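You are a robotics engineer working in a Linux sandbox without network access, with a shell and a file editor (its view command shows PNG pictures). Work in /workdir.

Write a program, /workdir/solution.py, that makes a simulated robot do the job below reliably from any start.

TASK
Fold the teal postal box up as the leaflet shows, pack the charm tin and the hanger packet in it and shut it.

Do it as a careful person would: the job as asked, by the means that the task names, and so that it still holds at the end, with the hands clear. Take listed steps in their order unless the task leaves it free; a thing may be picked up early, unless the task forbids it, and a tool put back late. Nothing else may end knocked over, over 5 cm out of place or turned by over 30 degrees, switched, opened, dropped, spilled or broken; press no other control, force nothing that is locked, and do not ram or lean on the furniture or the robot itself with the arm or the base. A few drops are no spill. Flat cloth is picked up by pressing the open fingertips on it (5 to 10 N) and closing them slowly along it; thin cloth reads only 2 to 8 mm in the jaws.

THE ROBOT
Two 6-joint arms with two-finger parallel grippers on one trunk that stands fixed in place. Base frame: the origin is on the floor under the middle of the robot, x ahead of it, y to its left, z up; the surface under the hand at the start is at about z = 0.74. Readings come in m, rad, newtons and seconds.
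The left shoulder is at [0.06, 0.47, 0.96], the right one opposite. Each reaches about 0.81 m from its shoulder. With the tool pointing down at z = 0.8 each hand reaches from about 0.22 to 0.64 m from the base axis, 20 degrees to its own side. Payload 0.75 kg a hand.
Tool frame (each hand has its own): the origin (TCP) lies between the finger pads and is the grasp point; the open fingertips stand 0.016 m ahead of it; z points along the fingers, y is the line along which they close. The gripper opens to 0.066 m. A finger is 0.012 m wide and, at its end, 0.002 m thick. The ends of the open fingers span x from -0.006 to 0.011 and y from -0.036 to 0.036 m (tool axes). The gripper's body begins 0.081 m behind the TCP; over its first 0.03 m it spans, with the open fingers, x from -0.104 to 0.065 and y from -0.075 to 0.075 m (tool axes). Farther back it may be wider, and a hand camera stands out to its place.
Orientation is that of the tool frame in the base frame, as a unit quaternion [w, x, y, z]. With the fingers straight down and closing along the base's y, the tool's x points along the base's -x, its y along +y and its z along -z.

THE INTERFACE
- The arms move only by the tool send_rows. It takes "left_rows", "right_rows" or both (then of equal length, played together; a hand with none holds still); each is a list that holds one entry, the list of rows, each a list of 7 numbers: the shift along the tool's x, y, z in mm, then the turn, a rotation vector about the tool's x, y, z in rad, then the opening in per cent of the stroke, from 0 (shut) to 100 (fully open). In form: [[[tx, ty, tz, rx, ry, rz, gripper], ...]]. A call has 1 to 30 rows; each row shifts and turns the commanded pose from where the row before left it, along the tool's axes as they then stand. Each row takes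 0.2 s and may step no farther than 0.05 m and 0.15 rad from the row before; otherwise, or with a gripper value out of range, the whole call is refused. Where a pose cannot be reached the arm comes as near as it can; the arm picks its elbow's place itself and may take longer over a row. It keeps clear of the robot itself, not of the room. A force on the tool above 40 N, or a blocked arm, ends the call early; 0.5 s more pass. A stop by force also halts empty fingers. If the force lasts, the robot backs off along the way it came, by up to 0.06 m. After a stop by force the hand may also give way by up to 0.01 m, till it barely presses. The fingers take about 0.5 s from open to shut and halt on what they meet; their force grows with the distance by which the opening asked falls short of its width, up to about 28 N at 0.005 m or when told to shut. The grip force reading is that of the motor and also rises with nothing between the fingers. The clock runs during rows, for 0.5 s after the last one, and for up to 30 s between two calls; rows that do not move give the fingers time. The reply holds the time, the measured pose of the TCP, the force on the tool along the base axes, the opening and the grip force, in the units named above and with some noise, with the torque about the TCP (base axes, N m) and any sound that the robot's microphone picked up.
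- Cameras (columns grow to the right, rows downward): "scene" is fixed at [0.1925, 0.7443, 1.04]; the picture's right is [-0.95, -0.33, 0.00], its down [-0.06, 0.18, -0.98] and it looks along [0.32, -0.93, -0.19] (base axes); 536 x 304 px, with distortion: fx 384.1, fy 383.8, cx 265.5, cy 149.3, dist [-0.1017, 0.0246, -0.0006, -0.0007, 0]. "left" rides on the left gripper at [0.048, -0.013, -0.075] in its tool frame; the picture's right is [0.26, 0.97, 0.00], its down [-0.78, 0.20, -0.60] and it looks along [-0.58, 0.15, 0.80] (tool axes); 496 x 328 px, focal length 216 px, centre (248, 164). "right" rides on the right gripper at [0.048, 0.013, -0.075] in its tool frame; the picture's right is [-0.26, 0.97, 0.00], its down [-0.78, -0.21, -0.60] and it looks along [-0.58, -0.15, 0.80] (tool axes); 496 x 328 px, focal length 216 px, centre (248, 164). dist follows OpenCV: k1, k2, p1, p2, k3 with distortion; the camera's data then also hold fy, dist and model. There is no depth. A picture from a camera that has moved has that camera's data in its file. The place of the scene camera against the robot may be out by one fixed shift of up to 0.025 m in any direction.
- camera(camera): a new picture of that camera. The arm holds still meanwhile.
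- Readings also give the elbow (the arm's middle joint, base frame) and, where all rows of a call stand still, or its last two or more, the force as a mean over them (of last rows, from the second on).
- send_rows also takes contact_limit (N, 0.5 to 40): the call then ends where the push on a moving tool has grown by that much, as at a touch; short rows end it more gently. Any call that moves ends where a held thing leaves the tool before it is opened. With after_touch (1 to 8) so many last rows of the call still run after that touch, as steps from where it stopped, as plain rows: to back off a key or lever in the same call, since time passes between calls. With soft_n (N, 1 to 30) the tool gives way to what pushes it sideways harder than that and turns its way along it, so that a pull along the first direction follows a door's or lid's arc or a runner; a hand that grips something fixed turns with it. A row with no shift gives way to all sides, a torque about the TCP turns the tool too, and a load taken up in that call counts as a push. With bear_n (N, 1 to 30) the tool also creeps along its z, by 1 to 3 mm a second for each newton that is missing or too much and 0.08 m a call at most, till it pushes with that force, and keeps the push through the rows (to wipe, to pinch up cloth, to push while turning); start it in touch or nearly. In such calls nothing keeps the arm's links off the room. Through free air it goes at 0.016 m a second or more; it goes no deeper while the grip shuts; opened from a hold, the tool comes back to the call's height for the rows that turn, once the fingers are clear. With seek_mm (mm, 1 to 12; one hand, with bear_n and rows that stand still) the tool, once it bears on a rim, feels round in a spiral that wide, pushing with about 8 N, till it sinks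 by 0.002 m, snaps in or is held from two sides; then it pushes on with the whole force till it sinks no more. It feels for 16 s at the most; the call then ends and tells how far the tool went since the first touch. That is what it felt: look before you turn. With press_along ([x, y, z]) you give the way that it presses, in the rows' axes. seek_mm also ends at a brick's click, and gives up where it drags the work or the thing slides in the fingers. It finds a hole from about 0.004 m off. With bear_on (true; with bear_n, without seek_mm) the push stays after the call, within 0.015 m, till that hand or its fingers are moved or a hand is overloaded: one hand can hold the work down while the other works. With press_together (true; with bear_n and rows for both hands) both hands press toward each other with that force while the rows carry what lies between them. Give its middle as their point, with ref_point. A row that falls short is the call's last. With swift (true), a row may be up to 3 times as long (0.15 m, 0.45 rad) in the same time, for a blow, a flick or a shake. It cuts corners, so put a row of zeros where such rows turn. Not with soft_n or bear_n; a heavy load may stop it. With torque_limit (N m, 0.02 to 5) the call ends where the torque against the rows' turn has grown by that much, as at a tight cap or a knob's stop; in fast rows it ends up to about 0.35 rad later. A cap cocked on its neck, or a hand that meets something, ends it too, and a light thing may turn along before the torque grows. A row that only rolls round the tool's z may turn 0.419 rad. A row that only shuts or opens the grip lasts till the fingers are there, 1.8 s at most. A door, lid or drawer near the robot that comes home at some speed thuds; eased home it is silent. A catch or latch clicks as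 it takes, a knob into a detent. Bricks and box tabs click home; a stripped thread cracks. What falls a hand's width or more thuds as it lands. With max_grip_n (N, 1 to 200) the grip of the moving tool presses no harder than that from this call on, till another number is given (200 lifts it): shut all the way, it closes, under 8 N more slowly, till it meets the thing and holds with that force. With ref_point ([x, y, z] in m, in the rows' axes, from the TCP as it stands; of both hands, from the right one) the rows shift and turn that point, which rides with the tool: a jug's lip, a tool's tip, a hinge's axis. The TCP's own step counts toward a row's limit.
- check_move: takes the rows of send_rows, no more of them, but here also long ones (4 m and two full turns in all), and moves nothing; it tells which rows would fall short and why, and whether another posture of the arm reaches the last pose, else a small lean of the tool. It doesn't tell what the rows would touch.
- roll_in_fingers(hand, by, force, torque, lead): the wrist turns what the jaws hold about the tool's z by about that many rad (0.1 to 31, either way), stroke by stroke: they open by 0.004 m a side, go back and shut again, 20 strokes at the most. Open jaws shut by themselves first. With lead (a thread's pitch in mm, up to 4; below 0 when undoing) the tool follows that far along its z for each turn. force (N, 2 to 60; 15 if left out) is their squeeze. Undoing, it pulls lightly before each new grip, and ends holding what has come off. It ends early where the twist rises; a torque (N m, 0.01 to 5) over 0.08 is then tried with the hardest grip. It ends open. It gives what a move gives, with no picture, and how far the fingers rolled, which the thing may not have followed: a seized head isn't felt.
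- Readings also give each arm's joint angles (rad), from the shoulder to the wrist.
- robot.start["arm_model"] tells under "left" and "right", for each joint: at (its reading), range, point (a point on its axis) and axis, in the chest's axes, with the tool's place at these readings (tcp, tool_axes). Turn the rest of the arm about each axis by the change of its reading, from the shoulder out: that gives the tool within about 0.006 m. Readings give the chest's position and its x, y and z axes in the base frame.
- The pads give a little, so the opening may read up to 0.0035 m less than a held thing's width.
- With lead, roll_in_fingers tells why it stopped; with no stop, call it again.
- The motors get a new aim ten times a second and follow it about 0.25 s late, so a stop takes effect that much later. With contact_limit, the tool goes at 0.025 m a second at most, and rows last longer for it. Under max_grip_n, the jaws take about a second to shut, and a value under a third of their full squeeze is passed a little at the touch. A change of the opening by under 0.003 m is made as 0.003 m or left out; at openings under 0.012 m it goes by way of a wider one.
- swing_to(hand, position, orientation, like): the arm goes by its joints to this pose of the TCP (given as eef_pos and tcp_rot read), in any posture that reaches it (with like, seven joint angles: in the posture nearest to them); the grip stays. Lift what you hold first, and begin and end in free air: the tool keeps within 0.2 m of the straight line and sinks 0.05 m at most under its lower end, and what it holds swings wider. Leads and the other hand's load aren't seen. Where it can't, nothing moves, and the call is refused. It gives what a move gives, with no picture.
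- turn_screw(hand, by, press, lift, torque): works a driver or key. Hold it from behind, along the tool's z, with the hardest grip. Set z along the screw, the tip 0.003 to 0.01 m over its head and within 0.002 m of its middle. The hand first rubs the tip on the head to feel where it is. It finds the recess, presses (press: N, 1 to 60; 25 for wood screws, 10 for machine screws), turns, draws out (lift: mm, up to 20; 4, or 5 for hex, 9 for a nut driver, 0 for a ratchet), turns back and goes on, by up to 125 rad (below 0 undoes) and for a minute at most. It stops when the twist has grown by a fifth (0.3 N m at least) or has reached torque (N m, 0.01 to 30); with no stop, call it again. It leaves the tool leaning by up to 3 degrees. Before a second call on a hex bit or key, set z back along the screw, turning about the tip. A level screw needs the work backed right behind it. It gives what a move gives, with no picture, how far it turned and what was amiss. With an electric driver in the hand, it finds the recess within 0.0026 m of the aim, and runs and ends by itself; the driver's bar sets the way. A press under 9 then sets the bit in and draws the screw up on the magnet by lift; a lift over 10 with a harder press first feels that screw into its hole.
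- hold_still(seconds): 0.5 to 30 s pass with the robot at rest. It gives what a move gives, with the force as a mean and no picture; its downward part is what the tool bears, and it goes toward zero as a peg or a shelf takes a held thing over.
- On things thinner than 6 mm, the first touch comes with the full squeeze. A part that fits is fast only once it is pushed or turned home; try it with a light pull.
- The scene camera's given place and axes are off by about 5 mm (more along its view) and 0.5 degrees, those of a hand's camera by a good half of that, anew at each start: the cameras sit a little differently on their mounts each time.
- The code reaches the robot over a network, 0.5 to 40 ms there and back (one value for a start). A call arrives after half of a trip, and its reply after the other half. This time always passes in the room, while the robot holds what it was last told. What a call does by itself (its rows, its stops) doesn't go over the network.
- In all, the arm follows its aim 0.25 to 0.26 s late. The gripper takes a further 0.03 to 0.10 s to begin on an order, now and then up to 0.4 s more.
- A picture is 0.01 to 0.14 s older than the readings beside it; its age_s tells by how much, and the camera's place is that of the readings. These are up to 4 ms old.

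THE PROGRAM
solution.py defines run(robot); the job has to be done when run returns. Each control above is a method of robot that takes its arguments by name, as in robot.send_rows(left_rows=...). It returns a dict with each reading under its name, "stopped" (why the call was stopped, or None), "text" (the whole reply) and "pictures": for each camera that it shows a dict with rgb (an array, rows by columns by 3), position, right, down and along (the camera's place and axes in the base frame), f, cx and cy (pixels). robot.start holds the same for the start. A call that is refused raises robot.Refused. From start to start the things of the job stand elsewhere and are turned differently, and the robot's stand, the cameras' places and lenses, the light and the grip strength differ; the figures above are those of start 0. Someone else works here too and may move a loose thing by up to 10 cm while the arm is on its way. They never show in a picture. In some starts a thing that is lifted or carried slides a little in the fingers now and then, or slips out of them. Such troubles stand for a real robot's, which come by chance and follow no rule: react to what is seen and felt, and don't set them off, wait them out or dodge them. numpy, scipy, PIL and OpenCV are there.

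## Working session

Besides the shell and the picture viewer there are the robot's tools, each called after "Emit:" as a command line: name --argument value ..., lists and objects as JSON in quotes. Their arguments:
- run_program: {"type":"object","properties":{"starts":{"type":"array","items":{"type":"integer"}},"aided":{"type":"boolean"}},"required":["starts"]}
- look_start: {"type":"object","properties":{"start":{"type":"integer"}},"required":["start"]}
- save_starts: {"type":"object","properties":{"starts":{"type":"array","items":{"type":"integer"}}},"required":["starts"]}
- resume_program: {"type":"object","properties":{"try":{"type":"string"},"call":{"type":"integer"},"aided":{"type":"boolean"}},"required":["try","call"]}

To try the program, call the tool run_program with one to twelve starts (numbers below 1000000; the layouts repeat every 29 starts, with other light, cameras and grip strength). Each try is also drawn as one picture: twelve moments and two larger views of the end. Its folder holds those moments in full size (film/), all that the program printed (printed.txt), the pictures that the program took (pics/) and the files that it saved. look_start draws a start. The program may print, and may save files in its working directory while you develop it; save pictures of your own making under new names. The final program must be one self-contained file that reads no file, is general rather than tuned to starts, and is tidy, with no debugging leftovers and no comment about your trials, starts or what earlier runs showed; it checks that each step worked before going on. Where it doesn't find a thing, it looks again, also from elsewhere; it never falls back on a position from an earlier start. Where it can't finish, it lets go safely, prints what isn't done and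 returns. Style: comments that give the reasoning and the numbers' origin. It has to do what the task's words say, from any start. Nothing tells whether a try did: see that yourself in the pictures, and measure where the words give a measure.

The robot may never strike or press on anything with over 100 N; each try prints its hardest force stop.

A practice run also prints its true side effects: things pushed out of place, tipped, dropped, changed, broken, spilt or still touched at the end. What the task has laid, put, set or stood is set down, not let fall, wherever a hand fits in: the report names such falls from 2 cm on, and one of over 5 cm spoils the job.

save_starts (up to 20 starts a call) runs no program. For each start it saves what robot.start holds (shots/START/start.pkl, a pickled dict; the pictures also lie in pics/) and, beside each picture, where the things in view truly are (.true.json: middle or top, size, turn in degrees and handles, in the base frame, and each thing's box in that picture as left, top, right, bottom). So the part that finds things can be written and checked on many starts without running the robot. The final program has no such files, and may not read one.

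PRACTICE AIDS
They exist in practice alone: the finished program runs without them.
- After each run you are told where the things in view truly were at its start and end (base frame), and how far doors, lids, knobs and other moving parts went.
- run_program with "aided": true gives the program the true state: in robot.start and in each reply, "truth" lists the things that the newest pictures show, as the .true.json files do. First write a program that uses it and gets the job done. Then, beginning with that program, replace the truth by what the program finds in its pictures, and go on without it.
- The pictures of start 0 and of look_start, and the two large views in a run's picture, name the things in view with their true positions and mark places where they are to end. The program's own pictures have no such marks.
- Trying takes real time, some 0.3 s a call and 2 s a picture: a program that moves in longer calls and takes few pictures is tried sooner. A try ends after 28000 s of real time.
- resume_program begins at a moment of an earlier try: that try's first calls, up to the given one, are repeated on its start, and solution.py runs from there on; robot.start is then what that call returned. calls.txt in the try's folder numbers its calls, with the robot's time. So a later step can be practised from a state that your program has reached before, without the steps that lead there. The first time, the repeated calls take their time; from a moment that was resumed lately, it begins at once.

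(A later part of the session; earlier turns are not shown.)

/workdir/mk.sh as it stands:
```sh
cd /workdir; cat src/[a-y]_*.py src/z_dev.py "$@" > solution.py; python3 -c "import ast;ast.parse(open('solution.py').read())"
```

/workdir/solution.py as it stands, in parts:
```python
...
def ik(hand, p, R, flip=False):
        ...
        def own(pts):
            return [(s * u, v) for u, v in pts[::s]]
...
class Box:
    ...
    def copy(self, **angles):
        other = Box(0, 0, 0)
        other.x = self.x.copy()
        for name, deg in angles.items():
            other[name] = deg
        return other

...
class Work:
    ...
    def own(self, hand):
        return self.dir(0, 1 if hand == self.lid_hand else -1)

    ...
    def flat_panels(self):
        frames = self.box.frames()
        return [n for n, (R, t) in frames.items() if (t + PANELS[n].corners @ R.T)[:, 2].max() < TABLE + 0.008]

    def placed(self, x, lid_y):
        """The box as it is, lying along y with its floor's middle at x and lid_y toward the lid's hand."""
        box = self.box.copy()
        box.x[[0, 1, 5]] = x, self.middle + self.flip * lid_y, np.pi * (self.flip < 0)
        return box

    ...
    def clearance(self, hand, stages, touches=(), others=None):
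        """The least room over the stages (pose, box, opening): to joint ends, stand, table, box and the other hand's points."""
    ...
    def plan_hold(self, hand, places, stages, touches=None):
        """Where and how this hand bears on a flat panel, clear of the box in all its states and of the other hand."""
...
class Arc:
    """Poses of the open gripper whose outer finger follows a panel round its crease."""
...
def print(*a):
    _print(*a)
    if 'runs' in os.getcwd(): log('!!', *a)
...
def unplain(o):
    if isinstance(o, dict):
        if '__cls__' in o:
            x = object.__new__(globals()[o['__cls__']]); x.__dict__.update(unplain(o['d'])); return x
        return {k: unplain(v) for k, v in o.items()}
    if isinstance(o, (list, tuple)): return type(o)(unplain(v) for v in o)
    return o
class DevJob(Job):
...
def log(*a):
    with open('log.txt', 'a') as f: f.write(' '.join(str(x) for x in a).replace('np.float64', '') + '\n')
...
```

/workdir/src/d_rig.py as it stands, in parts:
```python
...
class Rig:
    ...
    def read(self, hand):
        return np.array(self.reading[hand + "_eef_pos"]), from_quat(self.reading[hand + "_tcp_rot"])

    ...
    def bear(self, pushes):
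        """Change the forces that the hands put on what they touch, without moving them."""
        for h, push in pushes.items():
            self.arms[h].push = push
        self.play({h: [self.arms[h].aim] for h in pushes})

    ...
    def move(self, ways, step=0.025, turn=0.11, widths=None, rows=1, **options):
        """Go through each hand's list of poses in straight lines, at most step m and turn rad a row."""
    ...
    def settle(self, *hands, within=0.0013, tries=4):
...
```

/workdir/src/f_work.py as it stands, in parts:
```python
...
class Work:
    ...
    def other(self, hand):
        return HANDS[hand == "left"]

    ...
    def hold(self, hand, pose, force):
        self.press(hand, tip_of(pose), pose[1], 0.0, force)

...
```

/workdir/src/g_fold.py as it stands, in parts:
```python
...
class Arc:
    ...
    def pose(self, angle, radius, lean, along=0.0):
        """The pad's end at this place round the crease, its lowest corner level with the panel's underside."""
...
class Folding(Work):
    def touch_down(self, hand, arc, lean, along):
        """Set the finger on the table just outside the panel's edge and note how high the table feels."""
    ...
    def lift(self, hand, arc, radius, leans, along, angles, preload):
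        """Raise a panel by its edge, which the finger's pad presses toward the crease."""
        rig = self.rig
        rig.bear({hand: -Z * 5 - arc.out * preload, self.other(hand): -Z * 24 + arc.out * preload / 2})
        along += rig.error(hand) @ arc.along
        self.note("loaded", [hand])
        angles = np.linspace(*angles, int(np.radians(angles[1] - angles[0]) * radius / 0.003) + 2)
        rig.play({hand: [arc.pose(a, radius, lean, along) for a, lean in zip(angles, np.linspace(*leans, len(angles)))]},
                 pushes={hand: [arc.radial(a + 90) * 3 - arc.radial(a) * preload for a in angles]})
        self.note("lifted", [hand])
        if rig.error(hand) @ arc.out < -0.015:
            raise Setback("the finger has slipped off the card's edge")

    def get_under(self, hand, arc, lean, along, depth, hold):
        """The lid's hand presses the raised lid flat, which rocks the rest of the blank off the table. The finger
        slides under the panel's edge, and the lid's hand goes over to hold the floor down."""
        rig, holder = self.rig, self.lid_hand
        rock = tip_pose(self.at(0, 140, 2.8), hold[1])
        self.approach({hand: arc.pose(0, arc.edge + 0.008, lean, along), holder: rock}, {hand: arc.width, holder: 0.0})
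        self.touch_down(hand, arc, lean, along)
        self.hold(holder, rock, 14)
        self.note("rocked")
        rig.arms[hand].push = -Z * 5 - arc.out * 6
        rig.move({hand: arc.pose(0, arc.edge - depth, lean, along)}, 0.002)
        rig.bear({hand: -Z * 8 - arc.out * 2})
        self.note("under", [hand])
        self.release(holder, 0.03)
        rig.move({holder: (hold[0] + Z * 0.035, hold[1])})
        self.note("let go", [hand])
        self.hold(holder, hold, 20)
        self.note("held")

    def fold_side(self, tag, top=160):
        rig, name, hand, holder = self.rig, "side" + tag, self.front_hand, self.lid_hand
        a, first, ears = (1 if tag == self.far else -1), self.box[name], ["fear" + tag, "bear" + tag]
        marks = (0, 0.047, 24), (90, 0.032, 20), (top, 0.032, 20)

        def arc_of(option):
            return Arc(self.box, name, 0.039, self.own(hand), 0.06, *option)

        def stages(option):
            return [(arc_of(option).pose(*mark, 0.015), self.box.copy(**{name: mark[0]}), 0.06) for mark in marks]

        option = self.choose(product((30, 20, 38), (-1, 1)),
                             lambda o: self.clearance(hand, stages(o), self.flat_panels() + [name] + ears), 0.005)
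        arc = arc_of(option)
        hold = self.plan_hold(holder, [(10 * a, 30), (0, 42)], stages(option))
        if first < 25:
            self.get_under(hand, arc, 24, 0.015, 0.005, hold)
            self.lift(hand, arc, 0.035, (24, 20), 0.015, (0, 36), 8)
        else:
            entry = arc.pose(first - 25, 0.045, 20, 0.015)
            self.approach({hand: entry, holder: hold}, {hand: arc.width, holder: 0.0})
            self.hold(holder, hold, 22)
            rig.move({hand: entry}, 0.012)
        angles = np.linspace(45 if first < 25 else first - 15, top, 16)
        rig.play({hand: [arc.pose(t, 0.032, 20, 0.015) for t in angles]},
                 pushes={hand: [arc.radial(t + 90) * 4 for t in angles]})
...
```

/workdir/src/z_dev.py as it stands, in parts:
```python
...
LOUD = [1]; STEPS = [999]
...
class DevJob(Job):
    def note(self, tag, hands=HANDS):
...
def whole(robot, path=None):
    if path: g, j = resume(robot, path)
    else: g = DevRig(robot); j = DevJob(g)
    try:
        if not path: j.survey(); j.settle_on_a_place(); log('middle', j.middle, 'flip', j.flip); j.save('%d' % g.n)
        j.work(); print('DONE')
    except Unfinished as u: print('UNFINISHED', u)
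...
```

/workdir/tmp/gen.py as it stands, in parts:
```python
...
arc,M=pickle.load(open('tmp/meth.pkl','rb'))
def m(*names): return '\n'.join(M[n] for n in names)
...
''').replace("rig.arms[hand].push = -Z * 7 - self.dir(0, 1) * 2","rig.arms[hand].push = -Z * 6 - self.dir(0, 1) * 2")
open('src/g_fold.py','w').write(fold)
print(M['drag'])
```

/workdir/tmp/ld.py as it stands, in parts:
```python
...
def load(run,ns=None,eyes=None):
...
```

```bash
cd /workdir; cat tmp/vv.py
```

```text
"""vv.py run n1 n2 ... [-c cols] [-s scale] [-crop x0 y0 x1 y1] [-m] [-g gamma]: montage of saved views (with -m the model drawn)"""
import sys,pickle; sys.path.insert(0,'/workdir')
from solution import *
import glob
a=sys.argv[1:]
def opt(k,n,d):
    if k in a:
        i=a.index(k);v=[float(x) for x in a[i+1:i+1+n]];del a[i:i+1+n];return v if n!=1 else v[0]
    return d
cols=int(opt('-c',1,2));sc=opt('-s',1,1.3);crop=opt('-crop',4,None);m=opt('-m',0,None) is not None;gm=opt('-g',1,0.7)
d=glob.glob('/workdir/runs/%03d_*'%int(a[0]))[0] if a[0].isdigit() else '/workdir/runs/'+a[0]
ims=[]
for n in a[1:]:
    cam,pic,rd,ex,tb=pickle.load(open(d+'/v%04d.pkl'%int(n),'rb'))[:5]
    v=View(cam,pic,rd);E=Eyes();E.x=ex;E.place(v);b=None
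    if m and tb is not None: b=Box(0,0,0);b.x=tb
    im=draw(v,b,sc,gamma=gm)
    if crop: im=im[int(crop[1]*sc):int(crop[3]*sc),int(crop[0]*sc):int(crop[2]*sc)].copy()
    cv2.putText(im,n+cam[0],(3,14),0,0.5,(0,255,255),1);ims.append(im)
H=max(i.shape[0] for i in ims);W=max(i.shape[1] for i in ims)
out=np.zeros((H*((len(ims)+cols-1)//cols),W*min(cols,len(ims)),3),'u1')
for k,i in enumerate(ims): out[k//cols*H:,k%cols*W:][:i.shape[0],:i.shape[1]]=i
cv2.imwrite('/workdir/tmp/m.png',out)
```

```bash
cd /workdir/tmp; ls ../runs/063_start10 | grep v02 | head -20; python3 vv.py 63 201 204 208 214 216 218 -c 2 -s 1.5
```

```text
v0201.pkl
v0204.pkl
v0208.pkl
v0214.pkl
v0216.pkl
v0218.pkl
v0222.pkl
v0223.pkl
v0225.pkl
v0226.pkl
v0227.pkl
v0230.pkl
v0231.pkl
v0248.pkl
v0249.pkl
v0251.pkl
v0252.pkl
v0253.pkl
v0256.pkl
v0257.pkl
```

View /workdir/tmp/m.png

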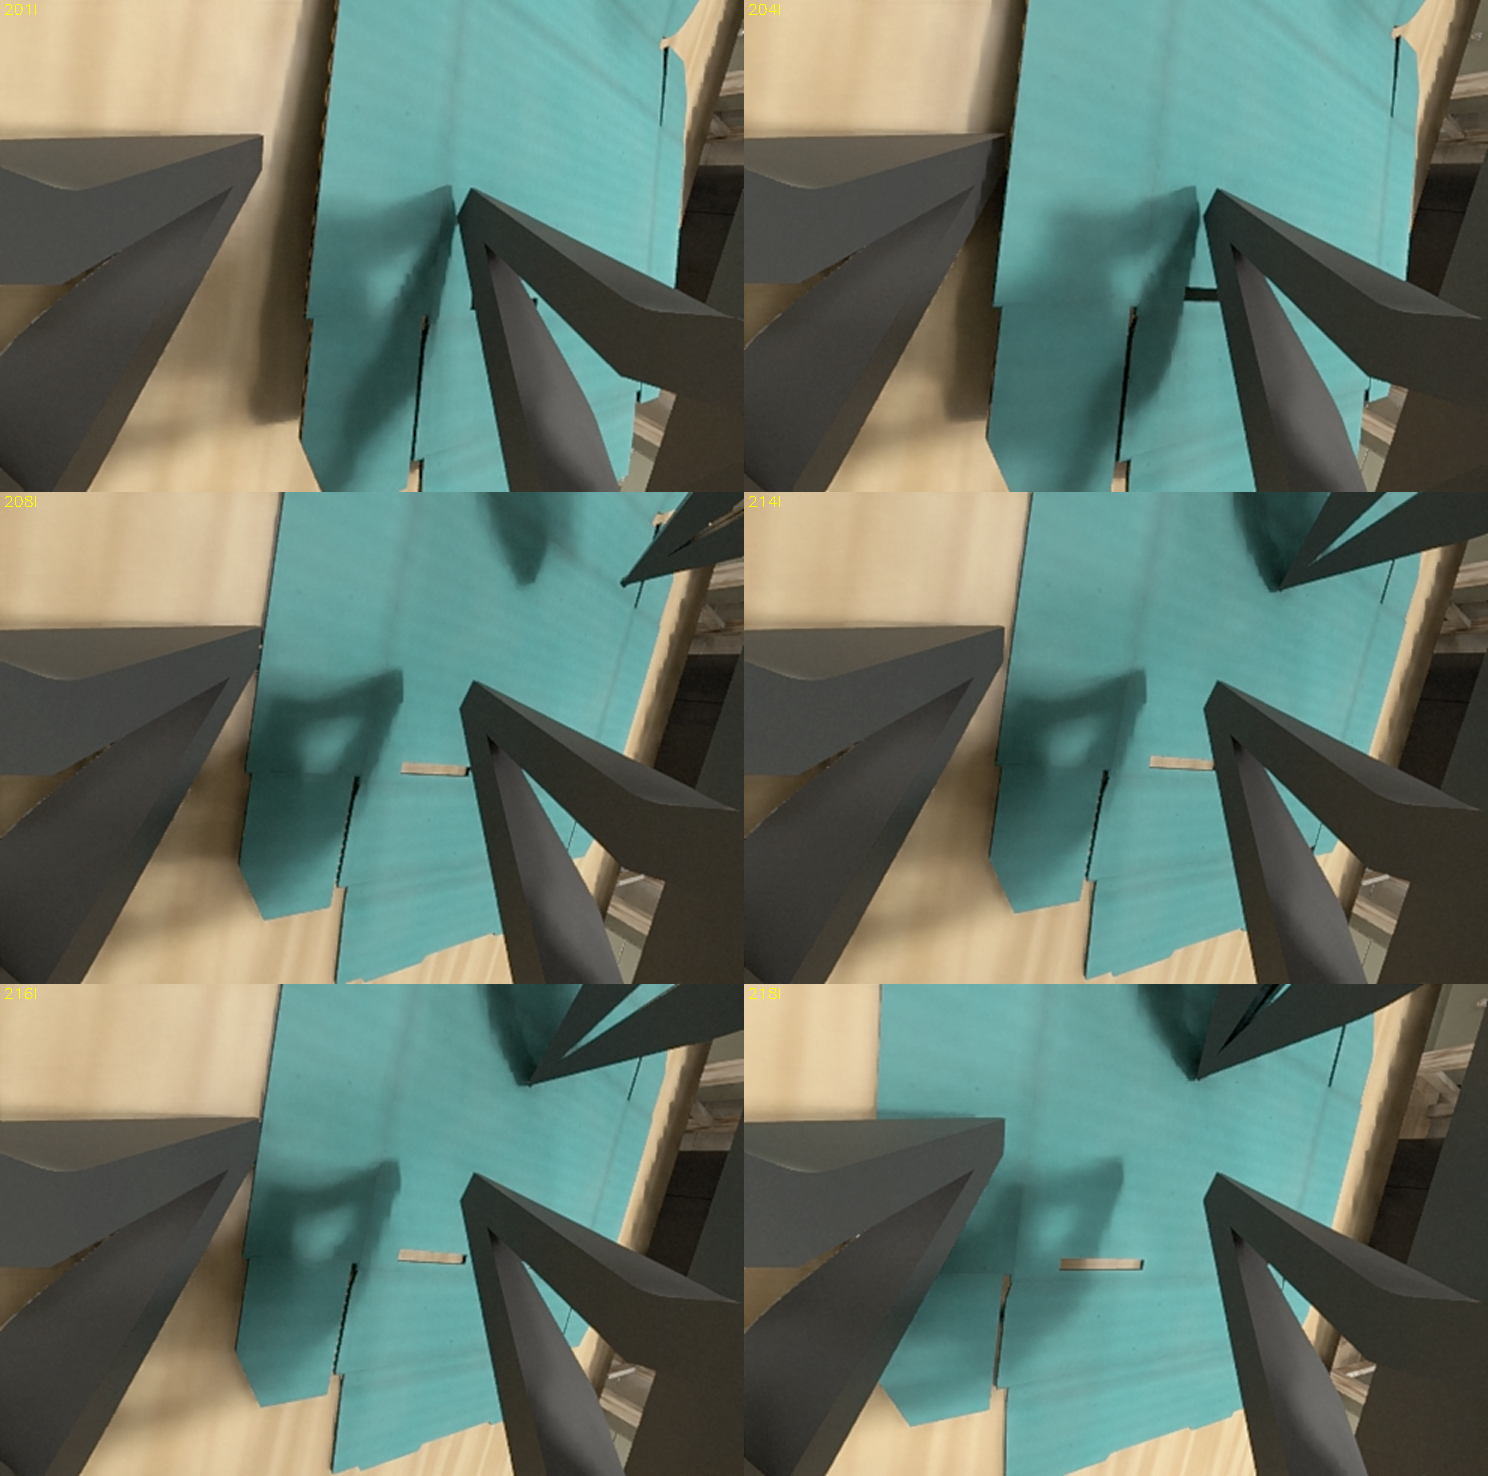

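```bash
cd /workdir; python3 - <<'E'
import re
p='src/g_fold.py';s=open(p).read()
a=s.index('        self.touch_down(hand, arc, lean, along)\n        self.hold(holder, rock, 14)');b=s.index('    def fold_side')
s=s[:a]+'''        arc.floor = 0.003
        rig.move({hand: arc.pose(0, arc.edge + 0.008, lean, along)}, 0.012)
        self.hold(holder, rock, 14)
        self.note("rocked")
        rig.move({hand: arc.pose(0, arc.edge - depth, lean, along)}, 0.003)
        rig.settle(hand, tries=1)
        self.note("under", [hand])
        rig.bear({holder: np.zeros(3)})
        rig.move({holder: (rock[0] + Z * 0.021, rock[1])}, 0.002)
        rig.move({holder: [(rock[0] + Z * 0.04, rock[1]), (hold[0] + Z * 0.04, hold[1])]})
        self.note("let go", [hand])
        rig.move({holder: (hold[0] + Z * 0.02, hold[1])})
        rig.arms[holder].push, rig.arms[hand].push = -Z * 9, -arc.out * 3
        rig.move({holder: (hold[0] - Z * 0.002, hold[1]), hand: rig.arms[hand].aim}, 0.003)
        rig.bear({holder: -Z * 20})
        arc.floor = 0.0
        self.note("held")

'''+s[b:]
s=s.replace('''self.get_under(hand, arc, 24, 0.015, 0.005, hold)
            self.lift(hand, arc, 0.035, (24, 20), 0.015, (0, 36), 8)''','''self.get_under(hand, arc, 24, 0.015, 0.009, hold)
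            self.lift(hand, arc, 0.031, (24, 20), 0.015, (5, 36), 6)''')
s=s.replace('''        rig.bear({hand: -Z * 5 - arc.out * preload, self.other(hand): -Z * 24 + arc.out * preload / 2})''','''        rig.bear({hand: rig.arms[hand].push * Z - arc.out * preload, self.other(hand): -Z * 24 + arc.out * preload / 2})''')
open(p,'w').write(s)
E
cat > tmp/e.py <<'E'
def run(robot):
    LOUD[0]=2;STEPS[0]=3;whole(robot,'063_start10/ck_188.pkl')
E
sh mk.sh tmp/e.py
```

```text
(no output)
```

Emit:
resume_program --try "063_start10" --call 188 --aided true

```text
start 10: the program ran to its end; ended at 391 s after 113 calls; force stops 0; side effects: none; picture: runs/064_start10/film.png
truly, at the start (base frame, m): teal postal box middle [0.332, -0.012, 0.741], turned -106.0 degrees; charm tin middle [0.35, 0.272, 0.748], turned -37.0 degrees; teal postal box inside top [0.333, -0.012, 0.743], turned -106.0 degrees; hanger packet middle [0.331, -0.245, 0.748], turned -1.0 degrees; teal postal box left side middle [0.358, 0.081, 0.741], turned to 0.0 degrees (shut 90.0, open 0.0); teal postal box left front ear middle [0.285, 0.101, 0.741], turned to -0.0 degrees (shut 90.0, open 0.0); teal postal box right back ear middle [0.376, -0.124, 0.741], turned to 0.0 degrees (shut 90.0, open 0.0); teal postal box left back ear middle [0.428, 0.061, 0.741], turned to 0.0 degrees (shut 90.0, open 0.0); teal postal box right lid wing middle [0.448, -0.133, 0.741], turned to 0.0 degrees (shut 90.0, open 0.0); teal postal box front wall middle [0.261, 0.008, 0.741], turned to -0.0 degrees (shut 90.0, open 0.0); teal postal box right side middle [0.306, -0.104, 0.741], turned to 0.0 degrees (shut 90.0, open 0.0); teal postal box wall top middle [0.239, 0.014, 0.741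], turned to -0.0 degrees (shut 90.0, open 0.0); teal postal box inner wall middle [0.217, 0.02, 0.741], turned to 0.0 degrees (shut 90.0, open 0.0); teal postal box back wall middle [0.403, -0.032, 0.741], turned to -0.0 degrees (shut 90.0, open 0.0); teal postal box lid middle [0.469, -0.05, 0.741], turned to -0.0 degrees (shut 90.0, open 0.0); teal postal box left lid wing middle [0.494, 0.032, 0.741], turned to 0.0 degrees (shut 90.0, open 0.0)
truly, at the end (base frame, m): teal postal box middle [0.405, 0.004, 0.742], turned 178.0 degrees; charm tin middle [0.35, 0.272, 0.748], turned -37.0 degrees; teal postal box inside top [0.405, 0.002, 0.743], turned 178.0 degrees; hanger packet middle [0.241, -0.26, 0.748], turned -1.0 degrees; teal postal box lid flap middle [0.398, -0.198, 0.773], turned to 1.0 degrees (shut 90.0, open 0.0); teal postal box lid middle [0.4, -0.136, 0.755], turned to 16.0 degrees (shut 90.0, open 0.0); teal postal box left lid wing middle [0.486, -0.142, 0.756], turned to 0.1 degrees (shut 90.0, open 0.0); teal postal box left front ear middle [0.498, 0.07, 0.762], turned to -37.5 degrees (shut 90.0, open 0.0); teal postal box left back ear middle [0.492, -0.067, 0.762], turned to -40.5 degrees (shut 90.0, open 0.0); teal postal box front wall middle [0.408, 0.078, 0.742], turned to 0.0 degrees (shut 90.0, open 0.0); teal postal box wall top middle [0.409, 0.1, 0.742], turned to -0.0 degrees (shut 90.0, open 0.0); teal postal box left side middle [0.48, 0.001, 0.761], turned to 94.2 degrees (shut 90.0, open 0.0); teal postal box back wall middle [0.403, -0.07, 0.741], turned to -0.0 degrees (shut 90.0, open 0.0); teal postal box right lid wing middle [0.314, -0.135, 0.756], turned to 0.1 degrees (shut 90.0, open 0.0); teal postal box inner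 wall middle [0.41, 0.123, 0.742], turned to 0.0 degrees (shut 90.0, open 0.0); teal postal box right front ear middle [0.313, 0.082, 0.745], turned to 0.0 degrees (shut 90.0, open 0.0)
truly, parts that move: teal postal box left side turns from 90 (shut) to 0 (open) degrees: 0 at the start, 0 to 158.5 on the way, 94.2 at the end; teal postal box left front ear turns from 90 (shut) to 0 (open) degrees: -0 at the start, -67.2 to -0 on the way, -37.5 at the end; teal postal box right back ear turns from 90 (shut) to 0 (open) degrees: 0 at the start, 0 to 1.4 on the way, 1.3 at the end; teal postal box left back ear turns from 90 (shut) to 0 (open) degrees: 0 at the start, -72.4 to 1.4 on the way, -40.5 at the end; teal postal box right lid wing turns from 90 (shut) to 0 (open) degrees: 0 at the start, 0 to 0.1 on the way, 0.1 at the end; teal postal box front wall turns from 90 (shut) to 0 (open) degrees: -0 at the start, -0 to -0 on the way, 0 at the end; teal postal box right side turns from 90 (shut) to 0 (open) degrees: 0 at the start, 0 to 22.4 on the way, 10.9 at the end; teal postal box wall top turns from 90 (shut) to 0 (open) degrees: -0 at the start, -0 to -0 on the way, -0 at the end
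UNFINISHED dev limit
```

```bash
cd /workdir; cut -c1-190 runs/064_start10/log.txt
```

```text
== folding a side #188
  chose (30, -1) 0.010
  chose ((10, 30), 35, 0, -45) 0.011
rocked #199 F [ 95.6 -14.5  19.6] e[-1.3  0.5  0.9] F[ 2  1 -2] L [  1.2 140.    6.9] e[1.2 0.  0.4] F[ -1   0 -14] lid=13 tilt12
under  #202 F [ 78.7 -15.9  17.9] e[-1.3 -0.9 -0.7] F[ 2  2 -1] back=-1 tilt11
let go #206 F [ 79.  -14.8  17.9] e[-0.9  0.1 -0.7] F[0 0 0] (0.335 0.003 -179) lid=15 bearR=1 tilt4
held   #210 F [ 76.  -12.1  17.6] e[-3.9  2.9 -1. ] F[-3 -1  1] L [ 7.  28.8  7. ] e[-3.  -1.2  6.2] F[  7 -11 -35] (0.330 0.002 -179) back=0 sideR=1 sideL=16 bearL=1 
loaded #212 F [ 75.9 -12.2  17.6] e[-4.1  2.8 -1. ] F[-5 -1  1] 
lifted #214 F [ 69.4 -11.5  29.4] e[-4.8  0.7 -2.4] F[-5  1  0] sideL=38 
short  #216 F [ 23.  -13.9  33.5] e[4.1 1.1 9.1] F[  1   5 -14] sideL=138 fearL=-6 bearL=-6 
short  #218 F [ 21.9 -13.6  32.1] e[3.  1.3 7.6] F[ -2   4 -15] sideL=142 fearL=-15 bearL=-15 
short  #220 F [ 21.1 -14.   31. ] e[2.1 1.  6.6] F[ -3   4 -16] sideL=144 fearL=-21 bearL=-21 
over   #223 F [ 20.1 -14.4  30.1] e[1.1 0.6 5.6] F[ -4   5 -19] sideL=158 fearL=-67 bearL=-72 
  fit [ 3.6 -3.3] -0.5 m0.67
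  inspect #233 sideL=94 fearL=-38 bearL=-41 
== folding a side #233
== sliding the box into reach #233
  fit [ 3.3 -4.1] -0.8 m0.67
  inspect #261 (0.397 0.005 180) lid=17 
  chose (38, -1) -0.003
  chose ((-10, 30), 35, 0, 0) 0.016
rocked #272 F [-98.2 -16.   19.4] e[-1.  -1.1  0.4] F[ 3  5 -5] L [  0.5 138.8   7.6] e[ 0.5 -1.2  1.1] F[  0   1 -14] (0.398 0.003 -179) back=-1 lid=12 tilt11
under  #275 F [-80.3 -15.4  19.2] e[-0.1 -0.5  0.2] F[ 1  2 -2] tilt11
let go #279 F [-79.6 -14.8  19.3] e[0.6 0.1 0.3] F[0 0 0] lid=15 tilt5
held   #283 F [-74.5 -18.4  17.7] e[ 5.7 -3.4 -1.3] F[-1 -2  3] L [-10.8  28.8   7.8] e[-0.8 -1.2  7. ] F[  6 -10 -33] (0.407 0.005 178) back=0 sideR=14 
loaded #285 F [-74.3 -18.4  17.7] e[ 5.9 -3.5 -1.4] F[ 2 -2  3] 
lifted #287 F [-74.  -22.8  27. ] e[ 0.3 -4.4 -5.2] F[6 0 3] sideR=22 
short  #289 F [-18.  -21.7  20.5] e[ 1.1 -6.8 -4.5] F[ 5  7 -6] sideR=11 
over   #291 F [-18.  -21.7  20.5] e[ 1.1 -6.8 -4.5] F[ 5  7 -6] 
  fit [ 3.8 -4. ] -0.8 m0.67
  inspect #301 (0.405 0.004 178) 
== folding a side #301
!! UNFINISHED dev limit
```

```bash
cd /workdir; python3 - <<'E'
p='src/g_fold.py';s=open(p).read()
a=s.index('        rig.move({holder: (hold[0] + Z * 0.02, hold[1])})\n        rig.arms[holder].push, rig');b=s.index('        arc.floor = 0.0\n        self.note("held")')
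s=s[:a]+'''        rig.move({holder: (hold[0] + Z * 0.02, hold[1])})
        rig.settle(holder, tries=1)
        rig.move({holder: (hold[0] - Z * 0.001, hold[1])}, 0.003)
        self.note("down")
        rig.bear({holder: -Z * 20})
'''+s[b:]
open(p,'w').write(s)
E
cat > tmp/e.py <<'E'
def run(robot):
    LOUD[0]=2;STEPS[0]=4;whole(robot,'064_start10/ck_261.pkl')
E
sh mk.sh tmp/e.py
```

```text
(no output)
```

Emit:
resume_program --try "064_start10" --call 261 --aided true

```text
start 10: the program ran to its end; ended at 425 s after 83 calls; force stops 1, the hardest at 40 N; side effects: none; picture: runs/065_start10/film.png
truly, at the start (base frame, m): teal postal box middle [0.332, -0.012, 0.741], turned -106.0 degrees; charm tin middle [0.35, 0.272, 0.748], turned -37.0 degrees; teal postal box inside top [0.333, -0.012, 0.743], turned -106.0 degrees; hanger packet middle [0.331, -0.245, 0.748], turned -1.0 degrees; teal postal box left side middle [0.358, 0.081, 0.741], turned to 0.0 degrees (shut 90.0, open 0.0); teal postal box left front ear middle [0.285, 0.101, 0.741], turned to -0.0 degrees (shut 90.0, open 0.0); teal postal box right back ear middle [0.376, -0.124, 0.741], turned to 0.0 degrees (shut 90.0, open 0.0); teal postal box left back ear middle [0.428, 0.061, 0.741], turned to 0.0 degrees (shut 90.0, open 0.0); teal postal box right lid wing middle [0.448, -0.133, 0.741], turned to 0.0 degrees (shut 90.0, open 0.0); teal postal box front wall middle [0.261, 0.008, 0.741], turned to -0.0 degrees (shut 90.0, open 0.0); teal postal box right side middle [0.306, -0.104, 0.741], turned to 0.0 degrees (shut 90.0, open 0.0); teal postal box wall top middle [0.239, 0.014, 0.741], turned to -0.0 degrees (shut 90.0, open 0.0); teal postal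 box inner wall middle [0.217, 0.02, 0.741], turned to 0.0 degrees (shut 90.0, open 0.0); teal postal box back wall middle [0.403, -0.032, 0.741], turned to -0.0 degrees (shut 90.0, open 0.0); teal postal box lid middle [0.469, -0.05, 0.741], turned to -0.0 degrees (shut 90.0, open 0.0); teal postal box left lid wing middle [0.494, 0.032, 0.741], turned to 0.0 degrees (shut 90.0, open 0.0)
truly, at the end (base frame, m): teal postal box middle [0.388, 0.007, 0.742], turned 179.0 degrees; charm tin middle [0.35, 0.272, 0.748], turned -37.0 degrees; teal postal box inside top [0.388, 0.005, 0.743], turned 179.0 degrees; hanger packet middle [0.241, -0.26, 0.748], turned -1.0 degrees; teal postal box left front ear middle [0.479, 0.075, 0.762], turned to -37.5 degrees (shut 90.0, open 0.0); teal postal box left side middle [0.463, 0.006, 0.761], turned to 94.0 degrees (shut 90.0, open 0.0); teal postal box front wall middle [0.389, 0.081, 0.742], turned to -0.0 degrees (shut 90.0, open 0.0); teal postal box wall top middle [0.39, 0.104, 0.742], turned to -0.0 degrees (shut 90.0, open 0.0); teal postal box inner wall middle [0.39, 0.126, 0.741], turned to 0.0 degrees (shut 90.0, open 0.0); teal postal box right front ear middle [0.304, 0.084, 0.759], turned to -6.7 degrees (shut 90.0, open 0.0); teal postal box lid flap middle [0.383, -0.194, 0.774], turned to 1.0 degrees (shut 90.0, open 0.0); teal postal box right side middle [0.306, 0.009, 0.76], turned to 73.6 degrees (shut 90.0, open 0.0); teal postal box lid middle [0.385, -0.133, 0.755], turned to 16.5 degrees (shut 90.0, open 0.0); teal postal box left lid wing middle [0.471, -0.137, 0.756], turned to 0.1 degrees (shut 90.0, open 0.0); teal postal box left back ear middle [0.476, -0.062, 0.762], turned to -40.5 degrees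 (shut 90.0, open 0.0); teal postal box back wall middle [0.386, -0.067, 0.742], turned to -0.0 degrees (shut 90.0, open 0.0)
truly, parts that move: teal postal box left side turns from 90 (shut) to 0 (open) degrees: 0 at the start, 0 to 158.5 on the way, 94 at the end; teal postal box left front ear turns from 90 (shut) to 0 (open) degrees: -0 at the start, -67.2 to -0 on the way, -37.5 at the end; teal postal box right back ear turns from 90 (shut) to 0 (open) degrees: 0 at the start, -22 to 2.9 on the way, -6.6 at the end; teal postal box left back ear turns from 90 (shut) to 0 (open) degrees: 0 at the start, -72.4 to 1.4 on the way, -40.5 at the end; teal postal box right lid wing turns from 90 (shut) to 0 (open) degrees: 0 at the start, 0 to 0.1 on the way, 0.1 at the end; teal postal box front wall turns from 90 (shut) to 0 (open) degrees: -0 at the start, -0 to -0 on the way, -0 at the end; teal postal box right side turns from 90 (shut) to 0 (open) degrees: 0 at the start, 0 to 143.5 on the way, 73.6 at the end; teal postal box wall top turns from 90 (shut) to 0 (open) degrees: -0 at the start, -0 to -0 on the way, -0 at the end
folding a side: stopped in row 16 (left hand): the force on the tool passed its limit at 40 N (the readings are from after the stop); the commanded pose is now the measured one
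folding a side: no room for the hand
folding a side: no room for the hand
UNFINISHED dev limit
```

```bash
cd /workdir; cut -c1-190 runs/065_start10/log.txt
```

```text
== folding a side #261
  chose (38, -1) -0.003
  chose ((-10, 30), 35, 0, 0) 0.016
rocked #272 F [-99.6 -15.8  19.5] e[-2.4 -0.9  0.5] F[ 4  7 -7] L [  0.9 139.9   7.8] e[ 0.9 -0.1  1.3] F[  0  -1 -16] (0.397 0.002 -179) back=-1 lid=13 tilt11
under  #275 F [-80.4 -15.   19.1] e[-0.2 -0.1  0.1] F[ 0  1 -1] tilt11
let go #279 F [-79.9 -14.2  19.6] e[0.3 0.7 0.5] F[-1 -1  1] lid=15 tilt6
down   #283 F [-78.  -16.   17.9] e[ 2.2 -1.1 -1.1] F[-2 -3  3] L [-6.5 27.8  9.7] e[ 3.5 -2.2  7.9] F[ 2 -4 -9] (0.401 0.005 -180) back=4 sideR=14 bearR=3 tilt4
held   #285 F [-78.4 -15.9  17.8] e[ 1.8 -1.  -1.2] F[-2 -3  3] L [-6.4 27.1  7.7] e[ 3.6 -2.9  5.9] F[ -1   0 -24] back=0 sideR=19 bearR=1 
loaded #287 F [-78.1 -16.   17.8] e[ 2.1 -1.1 -1.2] F[ 3 -3  4] 
lifted #289 F [-73.5 -18.9  29.3] e[ 0.8 -2.9 -2.9] F[6 0 1] sideR=38 
  #290 ['stopped in row 16 (left hand): the force on the tool passed its limit at 40 N (the readings are from after the stop); the commanded pose is now the me']
!! folding a side: stopped in row 16 (left hand): the force on the tool passed its limit at 40 N (the readings are from after the stop); the commanded pose is now the measured one
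  fit [ 4.2 -4.6] -0.6 m0.55
  inspect #300 (0.427 0.007 174) sideR=74 fearR=-7 bearR=-7 
== folding a side #300
== sliding the box into reach #300
  fit [ 3.  -3.7] -0.7 m0.59
  inspect #326 (0.388 0.007 179) lid=16 
  chose (38, -1) -0.010
!! folding a side: no room for the hand
  fit [ 2.9 -3.5] -0.7 m0.57
  inspect #335 
== folding a side #335
  chose (38, -1) -0.010
!! folding a side: no room for the hand
  fit [ 2.8 -3.5] -0.7 m0.57
  inspect #344 
== folding a side #344
!! UNFINISHED dev limit
```

```bash
cd /workdir; cat tmp/ld.py; python3 - <<'E'
import pickle,sys
sys.path.insert(0,'.')
from solution import *
f=open('runs/065_start10/log.pkl','rb')
while 1:
    try: n,r,a=pickle.load(f)
    except EOFError: break
    if n in (288,290): print(n,{k:v for k,v in r.items() if k.startswith(('left','right')) and 'elbow' not in k}, r['text'][-400:])
E
ls runs/065_start10/film
```

```text
import sys,pickle,glob;sys.path.insert(0,'/workdir')
from solution import *
def load(run,ns=None,eyes=None):
    d='/workdir/runs/'+run;out=[]
    for f in sorted(glob.glob(d+'/v*.pkl')):
        n=int(f[-8:-4])
        if ns is not None and n not in ns: continue
        cam,pic,rd,ex,tb=pickle.load(open(f,'rb'))[:5]
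        v=View(cam,pic,rd);v.n=n;v.ex=ex;v.tb=None
        if tb is not None: v.tb=Box(0,0,0);v.tb.x=tb.copy()
        out.append(v)
    return out
def mont(ims,cols,name='/workdir/tmp/m.png'):
    H=max(i.shape[0] for i in ims);W=max(i.shape[1] for i in ims)
    out=np.zeros((H*((len(ims)+cols-1)//cols),W*min(cols,len(ims)),3),'u1')
    for k,i in enumerate(ims): out[k//cols*H:,k%cols*W:][:i.shape[0],:i.shape[1]]=i
    cv2.imwrite(name,out)
288 {'left_eef_pos': [0.3114, 0.0263, 0.7761], 'left_tcp_rot': [-0.118, -0.592, 0.722, -0.338], 'left_force': [-2.7, -2.6, -9.9], 'left_torque': [-0.31, 0.07, -0.02], 'left_grip_width': 0.0604, 'left_grasp_force': 1.6, 'left_joint angles': [0.997, 0.588, 0.0, 1.979, 2.344, 0.209, 0.072], 'right_eef_pos': [0.3781, -0.0215, 0.7552], 'right_tcp_rot': [-0.214, 0.702, -0.653, -0.189], 'right_force': [5.0, 2.0, 30.2], 'right_torque': [0.11, 0.55, 0.14], 'right_grip_width': 0.0, 'right_grasp_force': 22.5, 'right_joint angles': [0.822, 0.768, 0.0, 1.588, 0.873, 0.492, -1.546], "left joints allow a turn about the tool's z of": [3.142, -2.967]}  -0.189]
right_force: [5.0, 2.0, 30.2]
right_torque: [0.11, 0.55, 0.14]
right_grip_width: 0.0
right_grasp_force: 22.5
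right_joint angles: [0.822, 0.768, 0.0, 1.588, 0.873, 0.492, -1.546]
right_elbow: [0.231, -0.286, 1.1349]
left joints allow a turn about the tool's z of: [3.142, -2.967]
chest position: [-0.0005, 0.0001, 0.9601]
chest axes: [[1.0, 0.0, 0.0004], [0.0, 1.0, 0.0], [-0.0004, 0.0, 1.0]]
290 {'left_eef_pos': [0.361, 0.0228, 0.7789], 'left_tcp_rot': [-0.121, -0.593, 0.721, -0.337], 'left_force': [-1.7, 1.9, 3.0], 'left_torque': [0.19, 0.09, 0.23], 'left_grip_width': 0.0598, 'left_grasp_force': 0.2, 'left_joint angles': [0.897, 0.642, 0.0, 1.841, 1.775, 0.223, 0.574], 'right_eef_pos': [0.3787, -0.0225, 0.7555], 'right_tcp_rot': [-0.214, 0.703, -0.652, -0.188], 'right_force': [-2.9, -3.0, 1.3], 'right_torque': [0.02, -0.19, -0.16], 'right_grip_width': 0.0, 'right_grasp_force': 21.6, 'right_joint angles': [0.82, 0.766, 0.0, 1.59, 0.869, 0.492, -1.546], "left joints allow a turn about the tool's z of": [3.665, -2.443]} [0.2309, -0.2872, 1.1351]
left joints allow a turn about the tool's z of: [3.665, -2.443]
chest position: [-0.0003, 0.0001, 0.9601]
chest axes: [[1.0, 0.0, 0.0003], [0.0, 1.0, 0.0], [-0.0003, 0.0, 1.0]]
stops so far: 1, the hardest at 40 N
stopped in row 16 (left hand): the force on the tool passed its limit at 40 N (the readings are from after the stop); the commanded pose is now the measured one
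00_245s.png
01_259s.png
02_291s.png
03_307s.png
04_324s.png
05_334s.png
06_371s.png
07_381s.png
08_401s.png
09_408s.png
10_425s.png
11_425s.png
```

```bash
cd /workdir; cat > tmp/ck.py <<'E'
import sys,pickle;sys.path.insert(0,'/workdir')
from solution import *
import solution
def job(path):
    d,extra=pickle.load(open('/workdir/runs/'+path,'rb'))
    g=object.__new__(DevRig);g.__dict__.update(unplain(d));j=DevJob(g);j.__dict__.update(unplain(extra))
    j.chosen=lambda s,o:setattr(j,'last',(s,o))
    return j
E
cat > tmp/t1.py <<'E'
from ck import *
j=job('064_start10/ck_261.pkl');b0=j.box
for tag,xs in ((j.near,(0.40,0.41,0.42,0.43)),(j.far,(0.32,0.335,0.35))):
  name='side'+tag;a=1 if tag==j.far else -1
  for x,ly in product(xs,(0,-0.04,0.04)):
    j.box=b0.copy(sideL=0,fearL=0,bearL=0) if a>0 else b0;j.box=j.placed(x,ly);out=''
    for la in (0,10,20,30,38):
        best=None
        for cam in (-1,1):
            arc=Arc(j.box,name,0.039,j.own(j.front_hand),0.06,la,cam)
            st=[(arc.pose(*m,0.015),j.box.copy(**{name:m[0]}),0.06) for m in ((0,0.047,24),(90,0.032,20),(160,0.032,20))]
            c=j.clearance(j.front_hand,st,j.flat_panels()+[name,'fear'+tag,'bear'+tag])
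            q4=min(ik(j.front_hand,*s[0])[0][4] for s in st)
            try: j.plan_hold(j.lid_hand,[(10*a,30),(0,42)],st) if c>-0.005 else setattr(j,'last',(-0.099,0))
            except Setback: pass
            r=(min(c,j.last[0]),c,j.last[0],q4,cam)
            if best is None or r>best: best=r
        out+=' | %d: %3.0f %3.0f q%.2f c%d'%(la,best[1]*1e3,best[2]*1e3,best[3],best[4])
    print(tag,x,ly,out)
E
cd tmp; time python3 t1.py
```

```text
R 0.4 0  | 0:  -4   1 q0.84 c1 | 10:  -6 -99 q0.57 c1 | 20:  -7 -99 q0.30 c1 | 30: -14 -99 q0.11 c1 | 38:  -4  16 q0.16 c-1
R 0.4 -0.04  | 0:  -3   1 q0.74 c1 | 10:  -6 -99 q0.48 c1 | 20:  -6 -99 q0.23 c1 | 30: -465 -99 q0.08 c1 | 38:  -3  16 q0.23 c-1
R 0.4 0.04  | 0:  -4   1 q0.95 c1 | 10:  -6 -99 q0.66 c1 | 20:  -7 -99 q0.39 c1 | 30:  -7 -99 q0.14 c1 | 38: -511 -99 q0.11 c1
R 0.41 0  | 0:   6   1 q0.84 c1 | 10:   4   6 q0.57 c1 | 20:   3  18 q0.30 c1 | 30: -15 -99 q0.10 c1 | 38:  -4  16 q0.17 c-1
R 0.41 -0.04  | 0:   7   1 q0.74 c1 | 10:   4   6 q0.48 c1 | 20:   3  18 q0.23 c1 | 30: -395 -99 q0.10 c1 | 38:   3  16 q0.23 c-1
R 0.41 0.04  | 0:   6   1 q0.95 c1 | 10:   4   6 q0.66 c1 | 20:   3  18 q0.39 c1 | 30:  -8 -99 q0.13 c1 | 38: -507 -99 q0.12 c1
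R 0.42 0  | 0:  16   1 q0.84 c1 | 10:  14   6 q0.57 c1 | 20:  10  18 q0.30 c1 | 30: -15 -99 q0.08 c1 | 38:  -3  16 q0.17 c-1
R 0.42 -0.04  | 0:  17   1 q0.74 c1 | 10:  14   6 q0.48 c1 | 20:   2  18 q0.22 c1 | 30: -484 -99 q0.12 c1 | 38:   3  16 q0.23 c-1
R 0.42 0.04  | 0:  16   1 q0.95 c1 | 10:  14   6 q0.67 c1 | 20:  13  18 q0.39 c1 | 30:  -8 -99 q0.12 c1 | 38: -10 -99 q0.14 c-1
R 0.43 0  | 0:  26   1 q0.84 c1 | 10:  24   6 q0.57 c1 | 20:  10  18 q0.30 c1 | 30: -16 -99 q0.07 c1 | 38:  -3  16 q0.19 c-1
R 0.43 -0.04  | 0:  27   1 q0.74 c1 | 10:  24   6 q0.48 c1 | 20:   2  18 q0.22 c1 | 30: -448 -99 q0.11 c1 | 38:   4  16 q0.24 c-1
R 0.43 0.04  | 0:  18   1 q0.95 c1 | 10:  24   6 q0.67 c1 | 20:  19  18 q0.39 c1 | 30:  -8 -99 q0.12 c1 | 38: -10 -99 q0.14 c-1
L 0.32 0  | 0: -27 -99 q1.47 c-1 | 10: -17 -99 q1.25 c1 | 20:   7  18 q1.05 c1 | 30:  17  12 q0.90 c1 | 38:  22  16 q0.82 c-1
L 0.32 -0.04  | 0: -13 -99 q1.35 c-1 | 10:  11   1 q1.15 c-1 | 20:  19  18 q1.00 c1 | 30:  26  12 q0.88 c1 | 38:  22  16 q0.82 c-1
L 0.32 0.04  | 0: -57 -99 q1.72 c-1 | 10: -28 -99 q1.34 c-1 | 20: -18 -99 q1.12 c1 | 30:   7  11 q0.92 c-1 | 38:  14  16 q0.82 c-1
L 0.335 0  | 0: -38 -99 q1.52 c-1 | 10: -17 -99 q1.29 c1 | 20:   2   6 q1.07 c-1 | 30:  12  12 q0.93 c1 | 38:  18  16 q0.85 c-1
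L 0.335 -0.04  | 0: -17 -99 q1.41 c1 | 10:   3   3 q1.19 c-1 | 20:  14  18 q1.04 c1 | 30:  22  12 q0.91 c1 | 38:  22  16 q0.85 c-1
L 0.335 0.04  | 0: -67 -99 q1.78 c-1 | 10: -39 -99 q1.39 c-1 | 20: -18 -99 q1.16 c1 | 30:  -0  11 q0.96 c-1 | 38:   9  16 q0.86 c-1
L 0.35 0  | 0: -49 -99 q1.59 c-1 | 10: -23 -99 q1.32 c-1 | 20: -10 -99 q1.11 c-1 | 30:   8  11 q0.96 c-1 | 38:  14  16 q0.88 c-1
L 0.35 -0.04  | 0: -22 -99 q1.44 c-1 | 10:  -9 -99 q1.23 c-1 | 20:   8  18 q1.07 c1 | 30:  17  12 q0.94 c1 | 38:  22  16 q0.88 c-1
L 0.35 0.04  | 0: -77 -99 q1.79 c-1 | 10: -50 -99 q1.46 c-1 | 20: -23 -99 q1.19 c-1 | 30: -10 -99 q0.99 c-1 | 38:   2  16 q0.89 c-1
real	2m4.384s
user	1m58.351s
sys	0m0.096s
```

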